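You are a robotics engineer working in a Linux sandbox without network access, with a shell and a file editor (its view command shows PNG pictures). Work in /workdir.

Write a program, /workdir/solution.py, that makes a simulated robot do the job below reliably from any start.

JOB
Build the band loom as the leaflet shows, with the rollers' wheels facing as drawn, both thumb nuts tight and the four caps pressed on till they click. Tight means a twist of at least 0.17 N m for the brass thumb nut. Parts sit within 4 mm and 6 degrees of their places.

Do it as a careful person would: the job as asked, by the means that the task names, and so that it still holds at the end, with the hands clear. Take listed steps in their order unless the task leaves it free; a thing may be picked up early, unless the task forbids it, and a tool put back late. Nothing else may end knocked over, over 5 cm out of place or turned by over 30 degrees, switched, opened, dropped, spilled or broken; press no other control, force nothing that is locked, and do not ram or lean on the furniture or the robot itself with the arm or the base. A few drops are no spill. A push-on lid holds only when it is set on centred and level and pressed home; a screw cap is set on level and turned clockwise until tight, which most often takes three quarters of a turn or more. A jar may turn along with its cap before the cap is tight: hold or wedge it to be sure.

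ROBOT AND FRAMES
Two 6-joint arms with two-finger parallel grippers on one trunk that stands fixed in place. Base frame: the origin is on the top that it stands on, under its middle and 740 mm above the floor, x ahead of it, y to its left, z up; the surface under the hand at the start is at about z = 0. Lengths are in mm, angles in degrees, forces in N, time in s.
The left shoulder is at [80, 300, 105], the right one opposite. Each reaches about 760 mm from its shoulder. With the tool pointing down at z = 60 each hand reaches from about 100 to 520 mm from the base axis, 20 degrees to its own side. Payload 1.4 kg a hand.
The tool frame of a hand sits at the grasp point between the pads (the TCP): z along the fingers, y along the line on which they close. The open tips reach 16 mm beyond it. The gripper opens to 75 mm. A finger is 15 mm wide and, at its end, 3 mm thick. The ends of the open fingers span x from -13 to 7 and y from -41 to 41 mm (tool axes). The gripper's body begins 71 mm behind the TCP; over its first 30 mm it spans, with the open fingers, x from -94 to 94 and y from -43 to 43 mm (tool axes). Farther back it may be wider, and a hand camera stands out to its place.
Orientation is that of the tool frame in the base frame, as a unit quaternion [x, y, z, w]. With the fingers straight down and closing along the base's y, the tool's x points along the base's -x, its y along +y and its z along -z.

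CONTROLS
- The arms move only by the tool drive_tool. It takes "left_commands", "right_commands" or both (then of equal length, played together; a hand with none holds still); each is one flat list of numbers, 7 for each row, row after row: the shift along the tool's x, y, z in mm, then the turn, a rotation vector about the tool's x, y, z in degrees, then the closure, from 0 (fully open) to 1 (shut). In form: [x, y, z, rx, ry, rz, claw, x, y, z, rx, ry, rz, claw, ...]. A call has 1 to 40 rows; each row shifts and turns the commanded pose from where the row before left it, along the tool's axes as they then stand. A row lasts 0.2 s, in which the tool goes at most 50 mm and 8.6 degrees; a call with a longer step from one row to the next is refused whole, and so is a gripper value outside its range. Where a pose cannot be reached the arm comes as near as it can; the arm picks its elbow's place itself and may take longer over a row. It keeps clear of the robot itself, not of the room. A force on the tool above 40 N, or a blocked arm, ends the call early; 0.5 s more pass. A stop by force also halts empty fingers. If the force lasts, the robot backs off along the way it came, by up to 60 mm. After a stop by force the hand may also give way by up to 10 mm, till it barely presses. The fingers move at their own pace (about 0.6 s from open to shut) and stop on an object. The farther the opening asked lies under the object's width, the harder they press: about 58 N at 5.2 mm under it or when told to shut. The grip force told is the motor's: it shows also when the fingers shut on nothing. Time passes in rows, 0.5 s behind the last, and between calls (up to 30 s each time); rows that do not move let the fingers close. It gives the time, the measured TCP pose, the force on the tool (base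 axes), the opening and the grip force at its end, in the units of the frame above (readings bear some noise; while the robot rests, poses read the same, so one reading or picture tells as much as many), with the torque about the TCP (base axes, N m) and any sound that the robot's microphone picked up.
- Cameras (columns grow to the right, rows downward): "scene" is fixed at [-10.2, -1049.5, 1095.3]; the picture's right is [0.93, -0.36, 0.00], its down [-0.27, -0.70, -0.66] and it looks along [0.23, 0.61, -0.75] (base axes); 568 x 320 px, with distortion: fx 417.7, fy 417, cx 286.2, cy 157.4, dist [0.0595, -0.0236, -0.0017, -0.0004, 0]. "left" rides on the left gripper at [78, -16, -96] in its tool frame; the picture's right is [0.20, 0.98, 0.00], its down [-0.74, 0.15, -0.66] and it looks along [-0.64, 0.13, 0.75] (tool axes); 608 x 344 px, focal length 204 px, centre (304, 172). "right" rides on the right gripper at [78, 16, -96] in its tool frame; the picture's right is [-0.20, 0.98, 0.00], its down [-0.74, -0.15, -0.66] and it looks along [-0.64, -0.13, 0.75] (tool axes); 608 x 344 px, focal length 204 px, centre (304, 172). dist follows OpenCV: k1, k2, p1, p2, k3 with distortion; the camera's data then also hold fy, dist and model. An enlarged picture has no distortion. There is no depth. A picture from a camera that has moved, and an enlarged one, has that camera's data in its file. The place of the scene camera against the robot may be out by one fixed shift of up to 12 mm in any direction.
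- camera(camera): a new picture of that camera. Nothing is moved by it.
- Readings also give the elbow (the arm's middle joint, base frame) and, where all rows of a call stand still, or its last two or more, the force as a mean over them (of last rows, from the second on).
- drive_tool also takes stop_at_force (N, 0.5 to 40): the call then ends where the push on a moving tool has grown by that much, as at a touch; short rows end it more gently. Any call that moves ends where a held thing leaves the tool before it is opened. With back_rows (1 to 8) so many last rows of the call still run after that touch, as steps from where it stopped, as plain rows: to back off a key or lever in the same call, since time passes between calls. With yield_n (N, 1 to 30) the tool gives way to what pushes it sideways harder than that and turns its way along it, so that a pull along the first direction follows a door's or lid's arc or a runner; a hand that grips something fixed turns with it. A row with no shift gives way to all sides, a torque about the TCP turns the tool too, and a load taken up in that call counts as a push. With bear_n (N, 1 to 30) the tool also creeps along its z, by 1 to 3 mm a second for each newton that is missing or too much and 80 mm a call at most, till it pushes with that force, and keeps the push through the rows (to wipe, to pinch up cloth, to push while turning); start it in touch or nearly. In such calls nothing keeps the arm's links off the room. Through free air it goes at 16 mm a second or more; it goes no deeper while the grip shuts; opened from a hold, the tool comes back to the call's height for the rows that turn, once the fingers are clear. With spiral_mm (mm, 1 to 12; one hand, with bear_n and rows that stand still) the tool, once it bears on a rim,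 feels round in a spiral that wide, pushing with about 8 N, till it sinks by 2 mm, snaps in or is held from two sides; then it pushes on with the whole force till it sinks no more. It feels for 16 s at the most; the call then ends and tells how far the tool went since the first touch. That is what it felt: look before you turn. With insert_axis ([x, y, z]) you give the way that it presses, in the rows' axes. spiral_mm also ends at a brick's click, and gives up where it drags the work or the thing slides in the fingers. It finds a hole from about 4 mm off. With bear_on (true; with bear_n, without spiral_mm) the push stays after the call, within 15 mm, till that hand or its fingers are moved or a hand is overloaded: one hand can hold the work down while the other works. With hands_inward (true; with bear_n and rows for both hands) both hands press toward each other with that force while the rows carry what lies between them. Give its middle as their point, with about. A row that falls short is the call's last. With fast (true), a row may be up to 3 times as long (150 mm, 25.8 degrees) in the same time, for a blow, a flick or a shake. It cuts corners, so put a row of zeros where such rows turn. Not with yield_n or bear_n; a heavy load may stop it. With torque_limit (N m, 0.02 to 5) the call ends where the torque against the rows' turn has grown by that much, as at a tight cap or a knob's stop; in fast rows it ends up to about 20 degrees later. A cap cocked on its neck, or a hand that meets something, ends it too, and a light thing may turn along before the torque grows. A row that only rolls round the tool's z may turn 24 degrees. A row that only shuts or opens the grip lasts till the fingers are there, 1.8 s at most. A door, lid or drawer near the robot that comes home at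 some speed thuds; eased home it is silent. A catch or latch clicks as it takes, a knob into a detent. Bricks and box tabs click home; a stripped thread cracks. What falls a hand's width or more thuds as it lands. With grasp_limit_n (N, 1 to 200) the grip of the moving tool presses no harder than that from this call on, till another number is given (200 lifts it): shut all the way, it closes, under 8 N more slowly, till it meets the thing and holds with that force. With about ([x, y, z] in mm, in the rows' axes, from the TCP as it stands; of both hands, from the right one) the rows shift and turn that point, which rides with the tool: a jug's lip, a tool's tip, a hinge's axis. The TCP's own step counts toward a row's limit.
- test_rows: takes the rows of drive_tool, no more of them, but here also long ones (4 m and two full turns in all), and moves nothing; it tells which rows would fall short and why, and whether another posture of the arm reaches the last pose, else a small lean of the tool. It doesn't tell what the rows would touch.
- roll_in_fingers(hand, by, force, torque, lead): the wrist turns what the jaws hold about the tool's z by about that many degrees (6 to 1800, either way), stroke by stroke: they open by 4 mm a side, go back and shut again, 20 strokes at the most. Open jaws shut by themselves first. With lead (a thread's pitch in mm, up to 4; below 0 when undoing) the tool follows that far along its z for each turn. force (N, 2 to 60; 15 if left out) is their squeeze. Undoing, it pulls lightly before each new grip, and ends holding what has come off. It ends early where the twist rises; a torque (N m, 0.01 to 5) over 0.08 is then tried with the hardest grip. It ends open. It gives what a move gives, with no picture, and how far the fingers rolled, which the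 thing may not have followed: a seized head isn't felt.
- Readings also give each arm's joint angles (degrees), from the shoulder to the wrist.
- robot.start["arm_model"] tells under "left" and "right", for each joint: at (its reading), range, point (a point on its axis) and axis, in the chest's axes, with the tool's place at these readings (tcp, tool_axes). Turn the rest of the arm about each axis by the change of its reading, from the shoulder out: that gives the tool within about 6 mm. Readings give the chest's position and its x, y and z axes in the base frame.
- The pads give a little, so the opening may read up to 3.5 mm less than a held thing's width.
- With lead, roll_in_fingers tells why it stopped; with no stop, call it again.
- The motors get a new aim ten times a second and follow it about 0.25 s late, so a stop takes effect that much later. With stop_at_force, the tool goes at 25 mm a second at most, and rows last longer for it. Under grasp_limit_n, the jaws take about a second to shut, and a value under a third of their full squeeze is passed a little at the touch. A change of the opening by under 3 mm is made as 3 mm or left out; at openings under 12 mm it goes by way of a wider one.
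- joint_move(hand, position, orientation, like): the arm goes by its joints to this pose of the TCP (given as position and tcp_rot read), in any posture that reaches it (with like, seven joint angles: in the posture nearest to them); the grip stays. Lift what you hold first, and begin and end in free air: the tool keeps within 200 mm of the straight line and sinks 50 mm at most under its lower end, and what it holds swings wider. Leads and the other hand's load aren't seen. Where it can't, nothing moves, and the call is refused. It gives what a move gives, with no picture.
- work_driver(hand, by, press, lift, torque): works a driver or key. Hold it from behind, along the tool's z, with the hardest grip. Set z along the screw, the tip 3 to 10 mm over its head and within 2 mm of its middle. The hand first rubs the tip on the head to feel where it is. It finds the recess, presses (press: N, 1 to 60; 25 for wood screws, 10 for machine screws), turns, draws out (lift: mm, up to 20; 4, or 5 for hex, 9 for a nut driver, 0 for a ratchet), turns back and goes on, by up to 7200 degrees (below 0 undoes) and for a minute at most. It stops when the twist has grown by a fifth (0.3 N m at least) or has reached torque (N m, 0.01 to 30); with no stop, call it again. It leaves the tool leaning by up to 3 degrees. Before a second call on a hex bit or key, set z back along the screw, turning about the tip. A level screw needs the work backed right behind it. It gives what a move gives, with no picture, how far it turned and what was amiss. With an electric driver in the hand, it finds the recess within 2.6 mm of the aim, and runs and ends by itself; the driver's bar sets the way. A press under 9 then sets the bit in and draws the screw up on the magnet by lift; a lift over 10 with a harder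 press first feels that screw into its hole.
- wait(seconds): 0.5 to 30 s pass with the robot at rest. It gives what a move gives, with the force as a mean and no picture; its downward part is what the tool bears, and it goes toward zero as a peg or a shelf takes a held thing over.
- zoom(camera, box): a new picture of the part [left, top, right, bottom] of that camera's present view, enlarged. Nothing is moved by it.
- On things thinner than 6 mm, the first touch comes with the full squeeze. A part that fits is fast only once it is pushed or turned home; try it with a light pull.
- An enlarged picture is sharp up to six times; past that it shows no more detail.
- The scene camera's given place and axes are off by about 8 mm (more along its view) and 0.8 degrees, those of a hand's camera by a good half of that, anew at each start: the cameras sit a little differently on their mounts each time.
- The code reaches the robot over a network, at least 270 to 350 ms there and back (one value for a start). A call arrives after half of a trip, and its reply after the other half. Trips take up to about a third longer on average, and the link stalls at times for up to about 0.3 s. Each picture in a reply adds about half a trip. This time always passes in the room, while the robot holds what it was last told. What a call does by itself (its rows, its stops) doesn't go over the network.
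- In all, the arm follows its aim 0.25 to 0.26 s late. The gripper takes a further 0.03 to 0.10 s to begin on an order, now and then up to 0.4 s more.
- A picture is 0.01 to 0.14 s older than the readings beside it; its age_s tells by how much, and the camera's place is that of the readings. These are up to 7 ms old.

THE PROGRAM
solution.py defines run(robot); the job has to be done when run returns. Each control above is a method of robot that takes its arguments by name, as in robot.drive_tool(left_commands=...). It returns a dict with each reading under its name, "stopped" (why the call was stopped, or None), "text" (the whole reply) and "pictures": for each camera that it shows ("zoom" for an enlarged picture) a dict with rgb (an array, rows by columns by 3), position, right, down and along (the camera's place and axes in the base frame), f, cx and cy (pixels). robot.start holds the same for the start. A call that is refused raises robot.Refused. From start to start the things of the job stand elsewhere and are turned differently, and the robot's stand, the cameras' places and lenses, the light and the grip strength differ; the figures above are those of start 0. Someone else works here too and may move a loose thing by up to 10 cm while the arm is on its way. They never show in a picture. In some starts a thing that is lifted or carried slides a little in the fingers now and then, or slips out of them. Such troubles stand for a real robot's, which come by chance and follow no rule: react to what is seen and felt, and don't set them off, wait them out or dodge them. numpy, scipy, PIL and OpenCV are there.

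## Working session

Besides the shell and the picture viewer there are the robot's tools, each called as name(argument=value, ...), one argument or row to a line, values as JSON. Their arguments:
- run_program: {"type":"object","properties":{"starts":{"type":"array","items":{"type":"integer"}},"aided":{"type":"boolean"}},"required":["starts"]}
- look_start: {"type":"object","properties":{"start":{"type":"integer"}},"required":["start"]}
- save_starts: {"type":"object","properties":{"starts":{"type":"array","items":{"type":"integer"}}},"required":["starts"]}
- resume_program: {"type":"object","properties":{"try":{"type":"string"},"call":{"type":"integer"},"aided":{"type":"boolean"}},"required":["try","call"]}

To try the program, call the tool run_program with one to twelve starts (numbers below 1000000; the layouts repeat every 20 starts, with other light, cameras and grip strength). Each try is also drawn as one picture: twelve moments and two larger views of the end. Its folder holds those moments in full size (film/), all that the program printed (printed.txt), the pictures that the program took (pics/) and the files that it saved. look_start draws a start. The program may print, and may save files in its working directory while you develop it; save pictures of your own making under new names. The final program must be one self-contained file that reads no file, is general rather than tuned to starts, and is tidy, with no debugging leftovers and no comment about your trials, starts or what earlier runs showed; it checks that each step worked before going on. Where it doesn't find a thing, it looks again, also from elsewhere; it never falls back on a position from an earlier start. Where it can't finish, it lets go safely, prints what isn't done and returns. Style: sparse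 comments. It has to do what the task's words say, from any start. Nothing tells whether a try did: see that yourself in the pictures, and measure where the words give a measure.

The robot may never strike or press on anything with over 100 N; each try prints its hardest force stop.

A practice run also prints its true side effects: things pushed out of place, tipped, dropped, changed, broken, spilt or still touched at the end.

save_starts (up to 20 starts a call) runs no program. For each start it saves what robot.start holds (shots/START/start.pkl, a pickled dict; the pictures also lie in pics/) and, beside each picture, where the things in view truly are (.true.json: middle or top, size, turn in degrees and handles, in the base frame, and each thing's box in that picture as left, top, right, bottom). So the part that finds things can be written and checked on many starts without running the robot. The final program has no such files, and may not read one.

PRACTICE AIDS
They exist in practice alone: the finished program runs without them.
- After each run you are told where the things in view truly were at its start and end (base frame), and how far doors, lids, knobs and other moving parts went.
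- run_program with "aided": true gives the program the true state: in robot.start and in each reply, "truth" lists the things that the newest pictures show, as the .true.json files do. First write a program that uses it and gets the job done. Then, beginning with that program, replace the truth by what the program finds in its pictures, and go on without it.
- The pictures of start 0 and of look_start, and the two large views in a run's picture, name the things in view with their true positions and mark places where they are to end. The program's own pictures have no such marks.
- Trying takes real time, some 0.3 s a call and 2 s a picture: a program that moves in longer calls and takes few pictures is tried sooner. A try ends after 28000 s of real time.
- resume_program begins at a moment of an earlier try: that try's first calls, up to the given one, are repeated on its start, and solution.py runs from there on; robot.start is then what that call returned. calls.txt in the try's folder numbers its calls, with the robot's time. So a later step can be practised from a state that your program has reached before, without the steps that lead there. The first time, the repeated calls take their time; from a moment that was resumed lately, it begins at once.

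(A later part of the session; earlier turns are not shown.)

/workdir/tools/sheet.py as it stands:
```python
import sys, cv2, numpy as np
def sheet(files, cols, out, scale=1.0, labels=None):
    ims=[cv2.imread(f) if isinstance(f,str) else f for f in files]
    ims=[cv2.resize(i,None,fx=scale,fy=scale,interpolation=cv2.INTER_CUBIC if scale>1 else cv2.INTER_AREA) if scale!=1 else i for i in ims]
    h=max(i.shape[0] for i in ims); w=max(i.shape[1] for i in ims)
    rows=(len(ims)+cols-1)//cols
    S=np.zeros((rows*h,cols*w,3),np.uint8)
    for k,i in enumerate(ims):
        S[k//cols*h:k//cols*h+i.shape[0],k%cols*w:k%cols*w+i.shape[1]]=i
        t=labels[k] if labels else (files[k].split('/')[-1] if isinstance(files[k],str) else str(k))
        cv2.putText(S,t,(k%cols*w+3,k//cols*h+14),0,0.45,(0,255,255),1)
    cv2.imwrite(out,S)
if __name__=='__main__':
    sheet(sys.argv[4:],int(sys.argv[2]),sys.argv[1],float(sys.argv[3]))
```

run_program(
  starts=[7],
  aided=true,
)

```text
start 7: the program crashed; ended at 0 s after 1 calls; force stops 0; side effects: none; picture: runs/003_start7/film.png
truly, at the start (base frame, mm): notched loom post middle [189.0, 196.0, 54.0], turned -90.0 degrees; notched loom post middle [254.0, 195.0, 54.0], turned -90.0 degrees; notched loom post middle [189.0, 114.0, 54.0], turned -90.0 degrees; notched loom post middle [254.0, 113.0, 54.0], turned -90.0 degrees; green cloth roller middle [276.0, -388.0, 30.0], turned -90.0 degrees; red warp roller middle [276.0, -460.0, 30.0], turned -90.0 degrees; white warp comb middle [364.0, 106.0, 47.0], turned -90.0 degrees; orange card pack middle [354.0, 190.0, 37.0], turned -90.0 degrees; brown clamp bar middle [411.0, -439.0, 14.0], turned 127.0 degrees; black post cap middle [409.0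, -142.0, 10.0], turned 144.0 degrees; black post cap middle [174.0, -91.0, 10.0], turned 75.0 degrees; black post cap middle [435.0, -303.0, 10.0], turned 65.0 degrees; black post cap middle [417.0, -245.0, 10.0], turned -95.0 degrees; brass thumb nut middle [412.0, -543.0, 7.0], turned 161.0 degrees; brass thumb nut middle [150.0, -285.0, 7.0], turned -66.0 degrees; wooden top ring middle [392.0, 380.0, 22.0], turned -90.0 degrees
truly, at the end (base frame, mm): notched loom post middle [189.0, 196.0, 54.0], turned -90.0 degrees; notched loom post middle [254.0, 195.0, 54.0], turned -90.0 degrees; notched loom post middle [189.0, 114.0, 54.0], turned -90.0 degrees; notched loom post middle [254.0, 113.0, 54.0], turned -90.0 degrees; green cloth roller middle [276.0, -388.0, 30.0], turned -90.0 degrees; red warp roller middle [276.0, -460.0, 30.0], turned -90.0 degrees; white warp comb middle [364.0, 106.0, 47.0], turned -90.0 degrees; orange card pack middle [354.0, 190.0, 37.0], turned -90.0 degrees; brown clamp bar middle [411.0, -439.0, 14.0], turned 127.0 degrees; black post cap middle [409.0, -142.0, 10.0], turned 144.0 degrees; black post cap middle [174.0, -91.0, 10.0], turned 75.0 degrees; black post cap middle [435.0, -303.0, 10.0], turned 65.0 degrees; black post cap middle [417.0, -245.0, 10.0], turned -95.0 degrees; brass thumb nut middle [412.0, -543.0, 7.0], turned 161.0 degrees; brass thumb nut middle [150.0, -285.0, 7.0], turned -66.0 degrees; wooden top ring middle [392.0, 380.0, 22.0], turned -90.0 degrees
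 'tilt': 0, 'foot_top_z': [8.0, 100.0]}, {'name': 'notched loom post', 'centre': [254.0, 113.0, 54.0], 'size': [50.0, 12.0, 92.0], 'yaw': -90.0, 'tilt': 0, 'foot_top_z': [8.0, 100.0]}, {'name': 'green cloth roller', 'centre': [276.0, -388.0, 30.0], 'size': [36.0, 124.0, 36.0], 'yaw': -90.0, 'tilt': 8, 'foot_top_z': [10.0, 50.0]}, {'name': 'red warp roller', 'centre': [276.0, -460.0, 30.0], 'size': [36.0, 124.0, 36.0], 'yaw': -90.0, 'tilt': 8, 'foot_top_z': [10.0, 50.0]}, {'name': 'white warp comb', 'centre': [364.0, 106.0, 47.0], 'size': [8.0, 90.0, 78.0], 'yaw': -90.0, 'tilt': 0, 'foot_top_z': [8.0, 86.0]}, {'name': 'orange card pack', 'centre': [354.0, 190.0, 37.0], 'size': [58.0, 12.0, 58.0], 'yaw': -90.0, 'tilt': 0, 'foot_top_z': [8.0, 66.0]}, {'name': 'brown clamp bar', 'centre': [411.0, -439.0, 14.0], 'size': [22.0, 100.0, 12.0], 'yaw': 127.0, 'tilt': 0, 'foot_top_z': [8.0, 20.0]}, {'name': 'black post cap', 'centre': [409.0, -142.0, 10.0], 'size': [32.0, 22.0, 20.0], 'yaw': 144.0, 'tilt': 0, 'foot_top_z': [0.0, 20.0]}, {'name': 'black post cap', 'centre': [174.0, -91.0, 10.0], 'size': [32.0, 22.0, 20.0], 'yaw': 75.0, 'tilt': 0, 'foot_top_z': [0.0, 20.0]}, {'name': 'black post cap', 'centre': [435.0, -303.0, 10.0], 'size': [32.0, 22.0, 20.0], 'yaw': 65.0, 'tilt': 0, 'foot_top_z': [0.0, 20.0]}, {'name': 'black post cap', 'centre': [417.0, -245.0, 10.0], 'size': [32.0, 22.0, 20.0], 'yaw': -95.0, 'tilt': 0, 'foot_top_z': [0.0, 20.0]}, {'name': 'brass thumb nut', 'centre': [412.0, -543.0, 7.0], 'size': [25.0, 25.0, 13.0], 'yaw': 161.0, 'tilt': 0, 'foot_top_z': [0.0, 13.0]}, {'name': 'brass thumb nut', 'centre': [150.0, -285.0, 7.0], 'size': [25.0, 25.0, 13.0], 'yaw': -66.0, 'tilt': 0, 'foot_top_z': [0.0, 13.0]}, {'name': 'wooden top ring', 'centre': [392.0, 380.0, 22.0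], 'size': [132.0, 132.0, 8.0], 'yaw': -90.0, 'tilt': 0, 'foot_top_z': [18.0, 26.0]}]
Traceback (most recent call last):
  File "solution.py", line 5, in run
    r=robot.joint_move(hand='right', position=[200,-450,250], orientation=[0,1,0,0])
Refused: it found no way there; nothing moved
```

```bash
cd /workdir; cat > solution.py <<'E'
import numpy as np, pickle
from scipy.spatial.transform import Rotation as Rot
def run(robot):
    r=robot.joint_move(hand='right', position=[200,-520,130], orientation=[0,1,0,0])
    print(r['text'])
    r=robot.zoom(camera='scene', box=[330,0,568,140])
    print(r['text']); print({k:(v if k!='rgb' else v.shape) for k,v in r['pictures']['zoom'].items()})
    for b in ([350,0,450,60],[420,20,520,80],[470,40,568,100],[340,40,440,100],[400,60,500,120],[440,80,540,140],[235,120,395,240],[160,60,280,190]):
        r=robot.zoom(camera='scene', box=b)
    print(r.keys())
E
```

```text
(no output)
```

run_program(
  starts=[7],
  aided=true,
)

```text
start 7: the program ran to its end; ended at 7 s after 10 calls; force stops 0; side effects: none; picture: runs/004_start7/film.png
truly, at the start (base frame, mm): notched loom post middle [189.0, 196.0, 54.0], turned -90.0 degrees; notched loom post middle [254.0, 195.0, 54.0], turned -90.0 degrees; notched loom post middle [189.0, 114.0, 54.0], turned -90.0 degrees; notched loom post middle [254.0, 113.0, 54.0], turned -90.0 degrees; green cloth roller middle [276.0, -388.0, 30.0], turned -90.0 degrees; red warp roller middle [276.0, -460.0, 30.0], turned -90.0 degrees; white warp comb middle [364.0, 106.0, 47.0], turned -90.0 degrees; orange card pack middle [354.0, 190.0, 37.0], turned -90.0 degrees; brown clamp bar middle [411.0, -439.0, 14.0], turned 127.0 degrees; black post cap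 middle [409.0, -142.0, 10.0], turned 144.0 degrees; black post cap middle [174.0, -91.0, 10.0], turned 75.0 degrees; black post cap middle [435.0, -303.0, 10.0], turned 65.0 degrees; black post cap middle [417.0, -245.0, 10.0], turned -95.0 degrees; brass thumb nut middle [412.0, -543.0, 7.0], turned 161.0 degrees; brass thumb nut middle [150.0, -285.0, 7.0], turned -66.0 degrees; wooden top ring middle [392.0, 380.0, 22.0], turned -90.0 degrees
truly, at the end (base frame, mm): notched loom post middle [189.0, 196.0, 54.0], turned -90.0 degrees; notched loom post middle [254.0, 195.0, 54.0], turned -90.0 degrees; notched loom post middle [189.0, 114.0, 54.0], turned -90.0 degrees; notched loom post middle [254.0, 113.0, 54.0], turned -90.0 degrees; green cloth roller middle [276.0, -388.0, 30.0], turned -90.0 degrees; red warp roller middle [276.0, -460.0, 30.0], turned -90.0 degrees; white warp comb middle [364.0, 106.0, 47.0], turned -90.0 degrees; orange card pack middle [354.0, 190.0, 37.0], turned -90.0 degrees; brown clamp bar middle [411.0, -439.0, 14.0], turned 127.0 degrees; black post cap middle [409.0, -142.0, 10.0], turned 144.0 degrees; black post cap middle [174.0, -91.0, 10.0], turned 75.0 degrees; black post cap middle [435.0, -303.0, 10.0], turned 65.0 degrees; black post cap middle [417.0, -245.0, 10.0], turned -95.0 degrees; brass thumb nut middle [412.0, -543.0, 7.0], turned 161.0 degrees; brass thumb nut middle [150.0, -285.0, 7.0], turned -66.0 degrees; wooden top ring middle [392.0, 380.0, 22.0], turned -90.0 degrees
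time: 1.5
left_position: [394.1, 295.1, 123.5]
left_tcp_rot: [0.0, 1.0, -0.003, -0.009]
left_wrist_force: [-0.1, -0.3, 0.5]
left_ft_torque: [0.03, 0.0, -0.01]
left_opening: 74.9
left_grip_force: 0.0
left_joint angles: [0.6, 24.7, 0.0, 74.9, 81.3, 89.6, 0.6]
left_elbow: [189.8, 298.9, 345.0]
right_position: [202.0, -520.9, 130.0]
right_tcp_rot: [-0.002, 1.0, -0.002, -0.004]
right_wrist_force: [3.8, -2.6, 2.1]
right_ft_torque: [-0.01, 0.08, -0.05]
right_opening: 74.9
right_grip_force: 0.1
right_joint angles: [-49.6, 3.8, 0.0, 99.7, 76.8, 90.5, -49.8]
right_elbow: [84.1, -328.0, 367.8]
chest position: [-0.0, -0.0, 104.9]
chest axes: [[1.0, -0.0001, 0.0], [0.0001, 1.0, 0.0], [0.0, 0.0, 1.0]]
2.29 times; it has an f, cx and cy of its own
{'position': array([  30.5, -198.5, 1099.6]), 'right': array([ 0.4702, -0.8825,  0.    ]), 'down': array([-0.8497, -0.4528, -0.2701]), 'along': array([ 0.2384,  0.127 , -0.9628]), 'f': 985.9, 'cx': -82.1, 'cy': 357.5, 'age_s': 0.044, 'rgb': (319, 568, 3)}
dict_keys(['stopped', 'text', '2.46 times; it has an f, cx and cy of its own', 'truth', 'pictures'])
```

```bash
cd /workdir; ls runs/004_start7 runs/004_start7/*/; cat runs/004_start7/calls.txt; python3 tools/sheet.py view/a.png 3 1 $(ls runs/004_start7/pics/*zoom*.png)
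```

```text
runs/004_start7:
calls.txt
film
film.png
pics
printed.txt
solution.py

runs/004_start7/film/:
00_0s.png
01_0s.png
02_0s.png
03_5s.png
04_5s.png
05_5s.png
06_5s.png
07_5s.png
08_5s.png
09_7s.png
10_7s.png
11_7s.png

runs/004_start7/pics/:
000_left.json
000_left.png
000_right.json
000_right.png
000_scene.json
000_scene.png
002_zoom.json
002_zoom.png
003_zoom.json
003_zoom.png
004_zoom.json
004_zoom.png
005_zoom.json
005_zoom.png
006_zoom.json
006_zoom.png
007_zoom.json
007_zoom.png
008_zoom.json
008_zoom.png
010_zoom.json
010_zoom.png
011_zoom.json
011_zoom.png
1 1.5 s joint_move
2 1.9 s zoom
3 2.4 s zoom
4 2.9 s zoom
5 3.5 s zoom
6 4.0 s zoom
7 4.6 s zoom
8 5.1 s zoom
9 5.7 s zoom
10 6.2 s zoom
```

View /workdir/view/a.png

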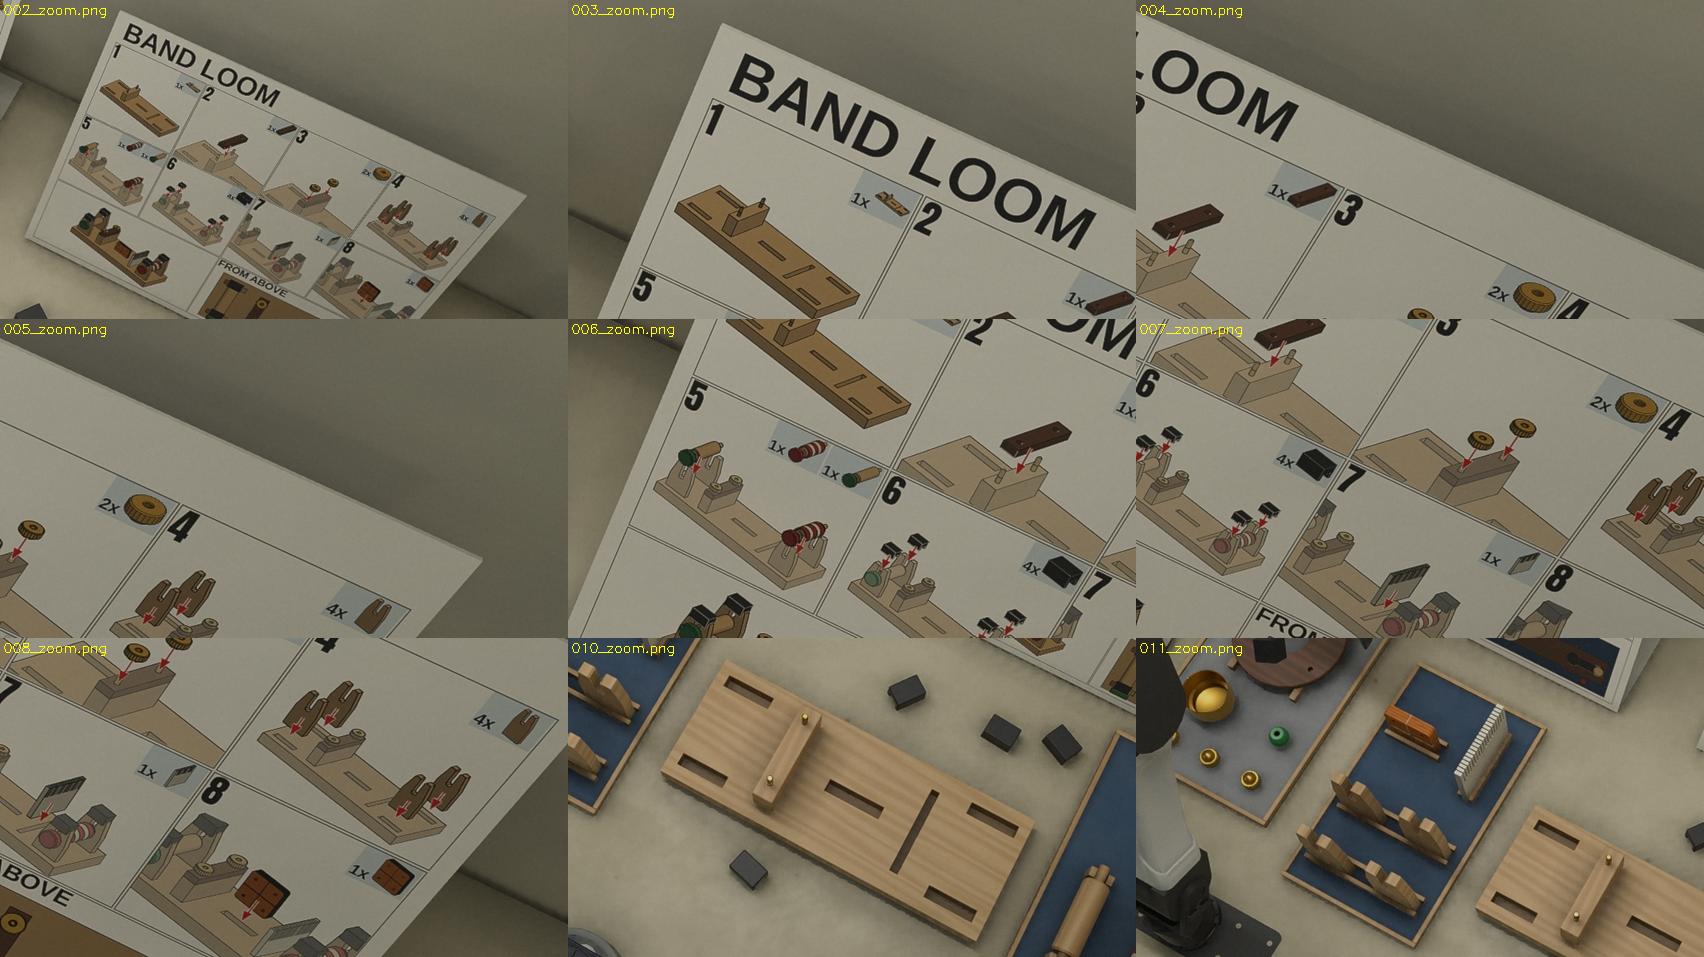

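View /workdir/runs/004_start7/film.png

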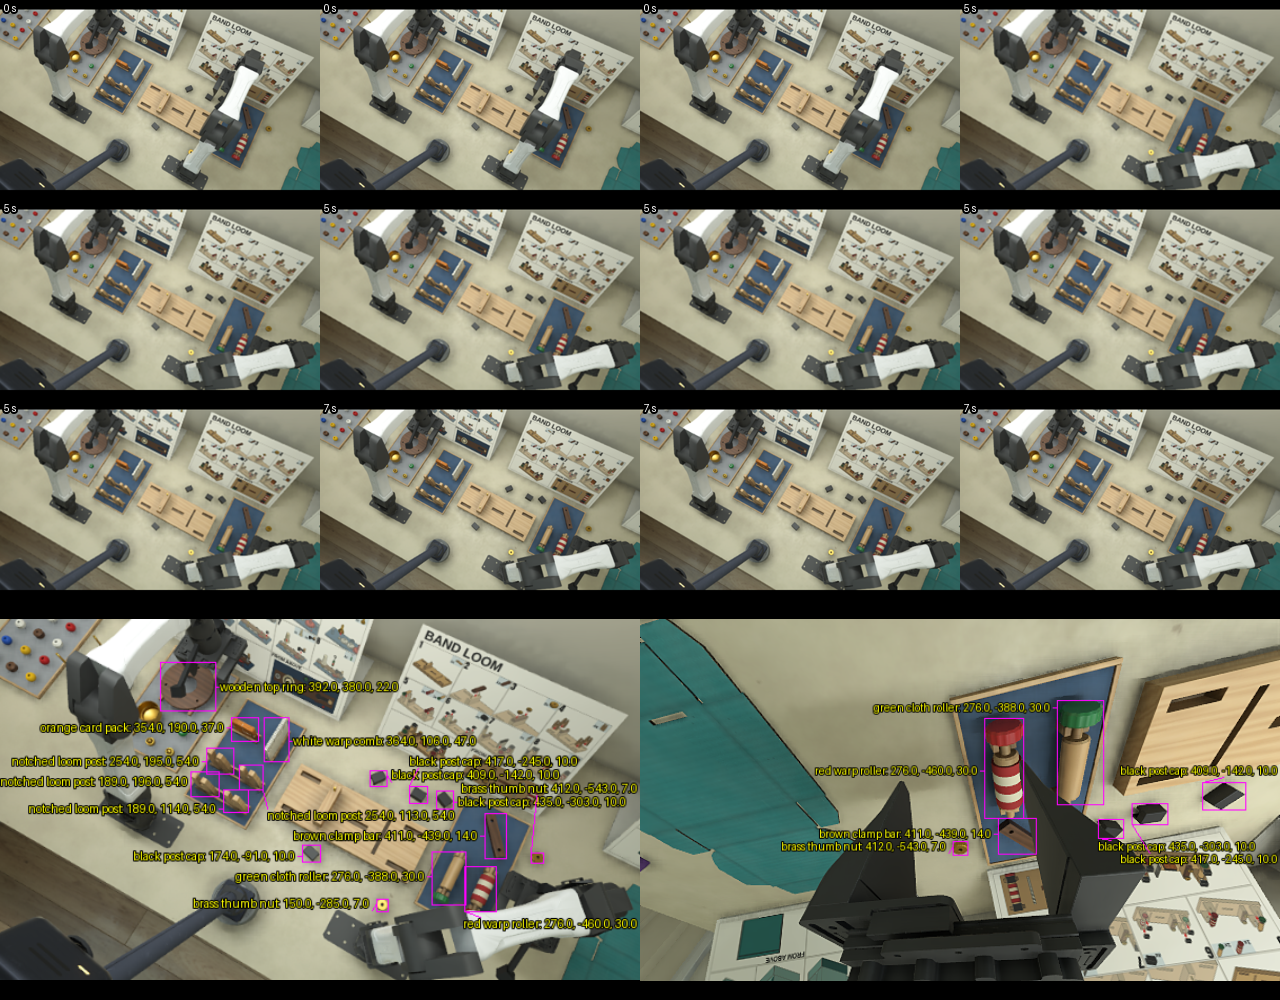

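```bash
cd /workdir; cat > solution.py <<'E'
import numpy as np, pickle
def proj(p,X):
    d=np.array(X)-p['position']; z=d@p['along']
    return p['cx']+p['f']*(d@p['right'])/z, p['cy']+p['f']*(d@p['down'])/z
def run(robot):
    r=robot.joint_move(hand='right', position=[120,-520,130], orientation=[0,1,0,0])
    p=robot.start['pictures']['scene']
    T=robot.start['truth']
    def z(X,w=95):
        u,v=proj(p,X)
        h=w*320/568
        u=np.clip(u,w/2,568-w/2); v=np.clip(v,h/2,320-h/2)
        robot.zoom(camera='scene', box=[int(u-w/2),int(v-h/2),int(u+w/2),int(v+h/2)])
    seen=set()
    for t in T:
        if t['name'] in seen or 'ring' in t['name']: continue
        seen.add(t['name']); z(t['centre'])
    c=[t for t in T if 'green cloth' in t['name']][0]['centre']
    z([c[0]+10,c[1]+330,30]); z([c[0]+10,c[1]+170,20])
    z([c[0]+230,c[1]+30,50],120); z([c[0]+230,c[1]+220,50],120)
E
```

```text
(no output)
```

run_program(
  starts=[2,7],
  aided=true,
)

```text
start 2: the program ran to its end; ended at 7 s after 13 calls; force stops 0; side effects: none; picture: runs/005_start2/film.png
truly, at the start (base frame, mm): notched loom post middle [269.0, 171.0, 54.0], turned -94.0 degrees; notched loom post middle [334.0, 166.0, 54.0], turned -94.0 degrees; notched loom post middle [263.0, 89.0, 54.0], turned -94.0 degrees; notched loom post middle [328.0, 84.0, 54.0], turned -94.0 degrees; green cloth roller middle [326.0, -438.0, 30.0], turned -90.0 degrees; red warp roller middle [326.0, -510.0, 30.0], turned -90.0 degrees; white warp comb middle [437.0, 69.0, 47.0], turned -94.0 degrees; orange card pack middle [433.0, 153.0, 37.0], turned -94.0 degrees; brown clamp bar middle [600.0, -568.0, 6.0], turned 112.0 degrees; black post cap middle [469.0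, -248.0, 10.0], turned 132.0 degrees; black post cap middle [492.0, -338.0, 10.0], turned 32.0 degrees; black post cap middle [451.0, -158.0, 10.0], turned -84.0 degrees; black post cap middle [497.0, -77.0, 10.0], turned 4.0 degrees; brass thumb nut middle [241.0, -610.0, 7.0], turned 29.0 degrees; brass thumb nut middle [199.0, -522.0, 7.0], turned 27.0 degrees; wooden top ring middle [442.0, 330.0, 22.0], turned -90.0 degrees
truly, at the end (base frame, mm): green cloth roller middle [326.0, -438.0, 30.0], turned -90.0 degrees; red warp roller middle [326.0, -510.0, 30.0], turned -90.0 degrees; white warp comb middle [437.0, 69.0, 47.0], turned -94.0 degrees; orange card pack middle [433.0, 153.0, 37.0], turned -94.0 degrees; brown clamp bar middle [600.0, -568.0, 6.0], turned 112.0 degrees; black post cap middle [469.0, -248.0, 10.0], turned 132.0 degrees; black post cap middle [492.0, -338.0, 10.0], turned 32.0 degrees; black post cap middle [451.0, -158.0, 10.0], turned -84.0 degrees; black post cap middle [497.0, -77.0, 10.0], turned 4.0 degrees; brass thumb nut middle [241.0, -610.0, 7.0], turned 29.0 degrees; brass thumb nut middle [199.0, -522.0, 7.0], turned 27.0 degrees; wooden top ring middle [442.0, 330.0, 22.0], turned -90.0 degrees; grey parts board middle [382.0, 330.0, 9.0], turned -90.0 degrees; green round bead middle [332.0, 275.0, 17.0], turned -90.0 degrees; brass candle cup middle [332.0, 365.0, 25.0], turned -90.0 degrees; blue parts rack middle [371.0, 122.0, 10.0], turned -94.0 degrees

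start 7: the program ran to its end; ended at 8 s after 13 calls; force stops 0; side effects: none; picture: runs/005_start7/film.png
truly, at the start (base frame, mm): notched loom post middle [189.0, 196.0, 54.0], turned -90.0 degrees; notched loom post middle [254.0, 195.0, 54.0], turned -90.0 degrees; notched loom post middle [189.0, 114.0, 54.0], turned -90.0 degrees; notched loom post middle [254.0, 113.0, 54.0], turned -90.0 degrees; green cloth roller middle [276.0, -388.0, 30.0], turned -90.0 degrees; red warp roller middle [276.0, -460.0, 30.0], turned -90.0 degrees; white warp comb middle [364.0, 106.0, 47.0], turned -90.0 degrees; orange card pack middle [354.0, 190.0, 37.0], turned -90.0 degrees; brown clamp bar middle [411.0, -439.0, 14.0], turned 127.0 degrees; black post cap middle [409.0, -142.0, 10.0], turned 144.0 degrees; black post cap middle [174.0, -91.0, 10.0], turned 75.0 degrees; black post cap middle [435.0, -303.0, 10.0], turned 65.0 degrees; black post cap middle [417.0, -245.0, 10.0], turned -95.0 degrees; brass thumb nut middle [412.0, -543.0, 7.0], turned 161.0 degrees; brass thumb nut middle [150.0, -285.0, 7.0], turned -66.0 degrees; wooden top ring middle [392.0, 380.0, 22.0], turned -90.0 degrees
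truly, at the end (base frame, mm): notched loom post middle [189.0, 196.0, 54.0], turned -90.0 degrees; notched loom post middle [254.0, 195.0, 54.0], turned -90.0 degrees; notched loom post middle [189.0, 114.0, 54.0], turned -90.0 degrees; notched loom post middle [254.0, 113.0, 54.0], turned -90.0 degrees; green cloth roller middle [276.0, -388.0, 30.0], turned -90.0 degrees; red warp roller middle [276.0, -460.0, 30.0], turned -90.0 degrees; white warp comb middle [364.0, 106.0, 47.0], turned -90.0 degrees; orange card pack middle [354.0, 190.0, 37.0], turned -90.0 degrees; brown clamp bar middle [411.0, -439.0, 14.0], turned 127.0 degrees; black post cap middle [409.0, -142.0, 10.0], turned 144.0 degrees; black post cap middle [174.0, -91.0, 10.0], turned 75.0 degrees; black post cap middle [435.0, -303.0, 10.0], turned 65.0 degrees; black post cap middle [417.0, -245.0, 10.0], turned -95.0 degrees; brass thumb nut middle [412.0, -543.0, 7.0], turned 161.0 degrees; brass thumb nut middle [150.0, -285.0, 7.0], turned -66.0 degrees; wooden top ring middle [392.0, 380.0, 22.0], turned -90.0 degrees
```

```bash
cd /workdir; python3 tools/sheet.py view/a.png 3 1 $(ls runs/005_start2/pics/*zoom*.png); python3 tools/sheet.py view/b.png 3 1 $(ls runs/005_start7/pics/*zoom*.png)
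```

```text
(no output)
```

View /workdir/view/a.png

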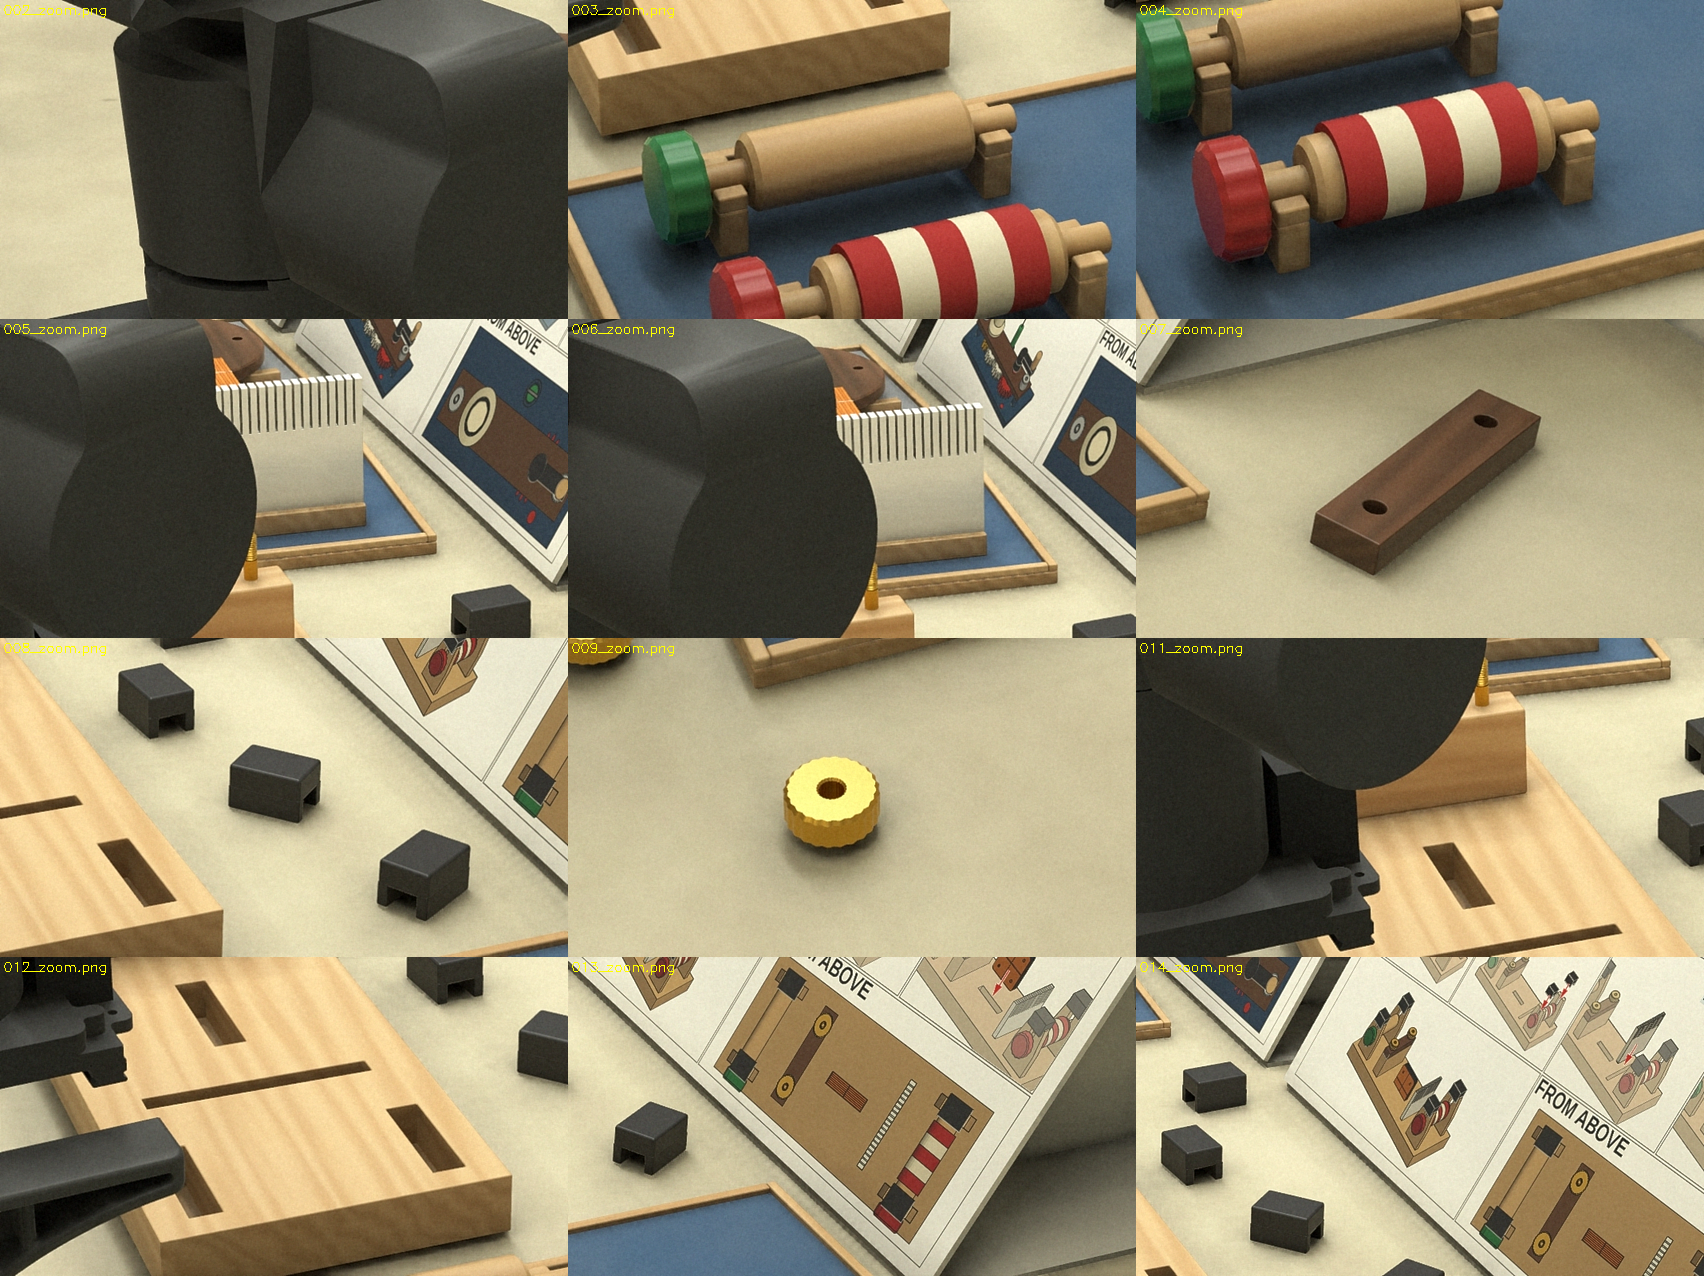

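View /workdir/view/b.png

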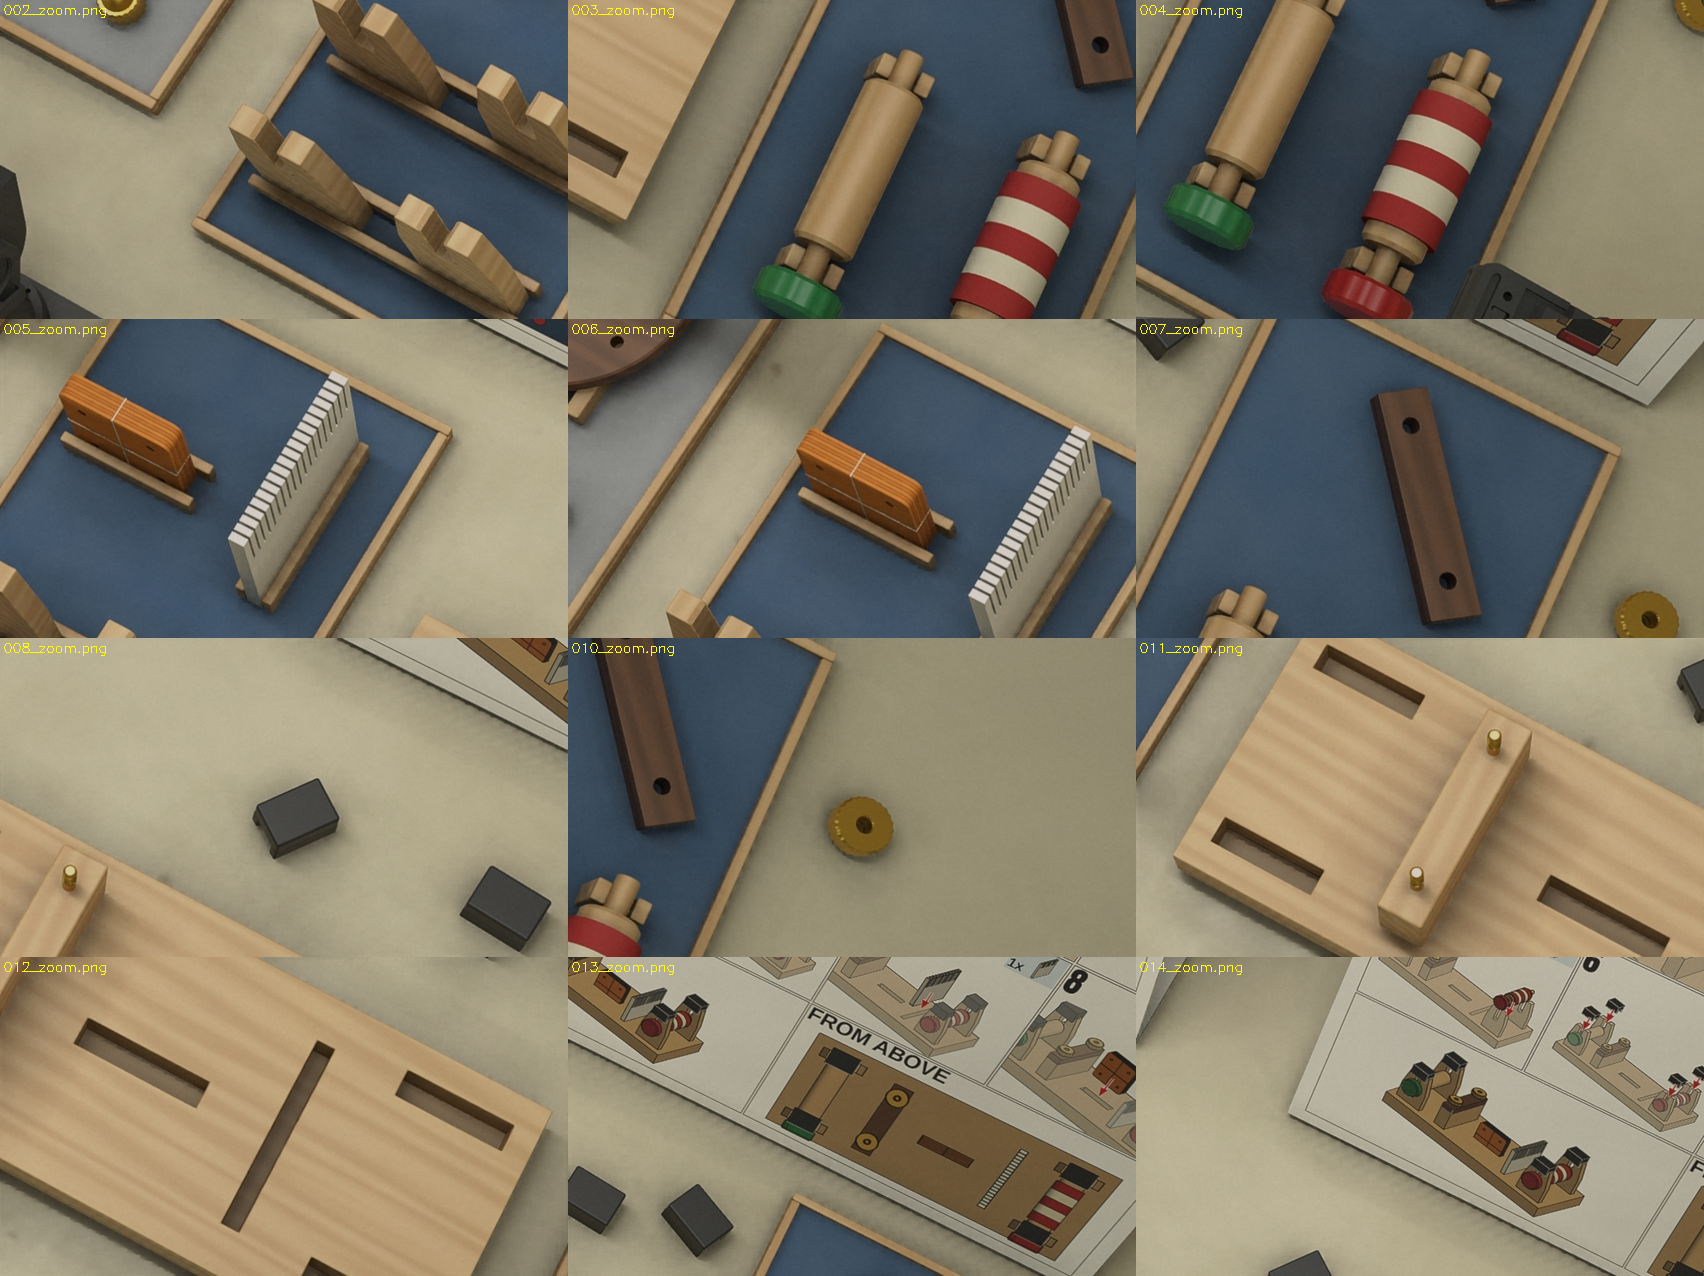

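```bash
cd /workdir; cat > solution.py <<'E'
import numpy as np, pickle, time
from scipy.spatial.transform import Rotation as Rot
def run(robot):
    t=time.time()
    def d(rows,**k):
        nonlocal t
        r=robot.drive_tool(right_commands=[float(x) for q in rows for x in q],**k)
        R=Rot.from_quat(r['right_tcp_rot'])
        print(rows[0][:6],len(rows),'t',r['time'],r['right_position'],np.round((R*Rot.from_quat([0,1,0,0]).inv()).as_rotvec(degrees=True),1),r['right_joint angles'],r['right_wrist_force'],r['stopped'],list(r['pictures']),'%.2f'%(time.time()-t)); t=time.time()
        return r
    r=d([[0,0,0,0,0,0,0]]); print(r['text'])
    for i in range(3): d([[0,0,0,0,0,0,0]]*2)
    for i in range(8): d([[0,1,0,0,0,0,0]])
    for i in range(8): d([[0,-1,0,0,0,0,0]])
    for i in range(6): d([[1,0,0,0,0,0,0]])
    for i in range(6): d([[-1,0,0,0,0,0,0]])
    for i in range(4): d([[0,0,1,0,0,0,0]])
    for i in range(4): d([[0,0,-1,0,0,0,0]])
    d([[0,30,0,0,0,0,0]]*3)
    d([[0,0,0,0,0,0,0]]*5)
    d([[0,-30,0,0,0,0,0]]*3)
    d([[0,0,0,0,0,0,0]]*5)
    r=robot.camera(camera='right'); print(r['text'], time.time()-t); t=time.time()
    r=robot.wait(seconds=0.5); print(r['text'], time.time()-t); t=time.time()
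    r=robot.test_rows(right_commands=[-200,0,0,0,0,0,0]); print(r['text'], time.time()-t); t=time.time()
E
```

```text
(no output)
```

run_program(
  starts=[1],
)

```text
start 1: the program ran to its end; ended at 54 s after 47 calls; force stops 0; side effects: none; picture: runs/006_start1/film.png
truly, at the start (base frame, mm): notched loom post middle [258.0, 213.0, 54.0], turned -98.0 degrees; notched loom post middle [323.0, 204.0, 54.0], turned -98.0 degrees; notched loom post middle [247.0, 132.0, 54.0], turned -98.0 degrees; notched loom post middle [312.0, 123.0, 54.0], turned -98.0 degrees; green cloth roller middle [326.0, -388.0, 30.0], turned -90.0 degrees; red warp roller middle [326.0, -460.0, 30.0], turned -90.0 degrees; white warp comb middle [420.0, 101.0, 47.0], turned -98.0 degrees; orange card pack middle [421.0, 186.0, 37.0], turned -98.0 degrees; brown clamp bar middle [222.0, -564.0, 6.0], turned -53.0 degrees; black post cap middle [462.0, -101.0, 10.0], turned 37.0 degrees; black post cap middle [184.0, -111.0, 10.0], turned 61.0 degrees; black post cap middle [164.0, -163.0, 10.0], turned -162.0 degrees; black post cap middle [501.0, -155.0, 10.0], turned -128.0 degrees; brass thumb nut middle [490.0, -292.0, 7.0], turned 27.0 degrees; brass thumb nut middle [454.0, -545.0, 7.0], turned -32.0 degrees; green round bead middle [332.0, 325.0, 17.0], turned -90.0 degrees
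truly, at the end (base frame, mm): notched loom post middle [258.0, 213.0, 54.0], turned -98.0 degrees; notched loom post middle [323.0, 204.0, 54.0], turned -98.0 degrees; notched loom post middle [247.0, 132.0, 54.0], turned -98.0 degrees; notched loom post middle [312.0, 123.0, 54.0], turned -98.0 degrees; green cloth roller middle [326.0, -388.0, 30.0], turned -90.0 degrees; red warp roller middle [326.0, -460.0, 30.0], turned -90.0 degrees; white warp comb middle [420.0, 101.0, 47.0], turned -98.0 degrees; orange card pack middle [421.0, 186.0, 37.0], turned -98.0 degrees; brown clamp bar middle [222.0, -564.0, 6.0], turned -53.0 degrees; black post cap middle [462.0, -101.0, 10.0], turned 37.0 degrees; black post cap middle [184.0, -111.0, 10.0], turned 61.0 degrees; black post cap middle [164.0, -163.0, 10.0], turned -162.0 degrees; black post cap middle [501.0, -155.0, 10.0], turned -128.0 degrees; brass thumb nut middle [490.0, -292.0, 7.0], turned 27.0 degrees; brass thumb nut middle [454.0, -545.0, 7.0], turned -32.0 degrees; green round bead middle [332.0, 325.0, 17.0], turned -90.0 degrees
-3.0, 0.2, -0.5] None [] 0.49
[0, 0, 1, 0, 0, 0] 1 t 38.8 [393.9, -295.0, 124.6] [ 0.2  1.  -0.6] [0.6, 24.8, 0.0, 74.6, 81.7, 89.8, 1.2] [-1.7, -0.2, 0.6] None [] 0.45
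[0, 0, 1, 0, 0, 0] 1 t 40.0 [394.6, -295.0, 124.6] [ 0.2  0.9 -0.6] [0.6, 24.8, 0.0, 74.6, 81.5, 89.8, 1.2] [-1.8, 0.4, 1.1] None [] 0.70
[0, 0, -1, 0, 0, 0] 1 t 41.0 [394.6, -295.0, 124.5] [ 0.2  0.9 -0.6] [0.6, 24.8, 0.0, 74.6, 81.5, 89.8, 1.2] [-0.8, -0.6, 0.3] None [] 0.40
[0, 0, -1, 0, 0, 0] 1 t 42.1 [394.6, -295.1, 124.6] [ 0.2  0.9 -0.6] [0.6, 24.8, 0.0, 74.5, 81.6, 89.8, 1.2] [-2.6, 0.6, -1.4] None [] 0.43
[0, 0, -1, 0, 0, 0] 1 t 43.2 [394.5, -295.1, 124.6] [ 0.2  0.9 -0.6] [0.6, 24.8, 0.0, 74.5, 81.6, 89.8, 1.2] [-4.0, 0.5, -0.6] None [] 0.43
[0, 0, -1, 0, 0, 0] 1 t 44.3 [394.5, -295.1, 124.9] [ 0.2  0.9 -0.6] [0.6, 24.8, 0.0, 74.4, 81.7, 89.8, 1.2] [-4.9, 0.2, -1.9] None [] 0.86
[0, 30, 0, 0, 0, 0] 3 t 45.8 [396.7, -208.4, 126.3] [ 0.2  0.7 -0.3] [13.3, 27.8, 0.0, 69.7, 83.1, 89.6, 13.6] [-7.0, -3.0, -2.2] None [] 0.99
[0, 0, 0, 0, 0, 0] 5 t 47.7 [396.6, -207.7, 126.0] [ 0.3  0.7 -0.2] [13.5, 27.8, 0.0, 69.7, 83.0, 89.6, 13.7] [-4.3, -1.2, -2.0] None [] 0.79
[0, -30, 0, 0, 0, 0] 3 t 49.2 [395.1, -294.6, 123.3] [ 0.2  1.6 -0.7] [0.6, 25.7, 0.0, 73.7, 82.3, 89.8, 1.3] [7.9, 1.4, 3.5] None [] 0.61
[0, 0, 0, 0, 0, 0] 5 t 51.1 [394.9, -295.4, 123.3] [ 0.2  1.7 -0.8] [0.6, 25.7, 0.0, 73.7, 82.3, 89.8, 1.3] [5.5, 0.7, 2.5] None [] 0.75
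taken 0.9301493167877197
time: 53.0
left_position: [396.5, 295.3, 121.1]
left_tcp_rot: [-0.001, 1.0, -0.003, -0.004]
left_wrist_force: [-0.5, 1.4, -0.1]
left_mean force: [0.2, 0.15, 0.08]
left_ft_torque: [0.01, 0.02, 0.0]
left_opening: 75.0
left_grip_force: 0.0
left_joint angles: [0.5, 24.8, 0.0, 75.3, 80.4, 89.6, 0.6]
left_elbow: [190.9, 298.8, 345.1]
right_position: [394.8, -295.4, 123.3]
right_tcp_rot: [0.007, 1.0, 0.002, -0.015]
right_wrist_force: [3.9, 1.8, 0.8]
right_mean force: [4.69, 0.51, 1.58]
right_ft_torque: [-0.02, 0.03, -0.02]
right_opening: 75.0
right_grip_force: 0.0
right_joint angles: [0.5, 25.7, 0.0, 73.7, 82.3, 89.8, 1.3]
right_elbow: [194.0, -299.0, 343.0]
chest position: [-0.3, -0.0, 105.1]
chest axes: [[1.0, 0.0, 0.0], [0.0, 1.0, 0.0], [0.0, 0.0, 1.0]] 0.70220947265625
right hand would fall short: row 1 (row 1: joint 4 at its end (1 is at the shoulder); short by 157.0 mm and 0.0 degrees; no clear posture reaches the last pose from here; it does with the tool turned by [0.0, -30.0, 0.0] degrees about the base axes) 0.33545446395874023
```

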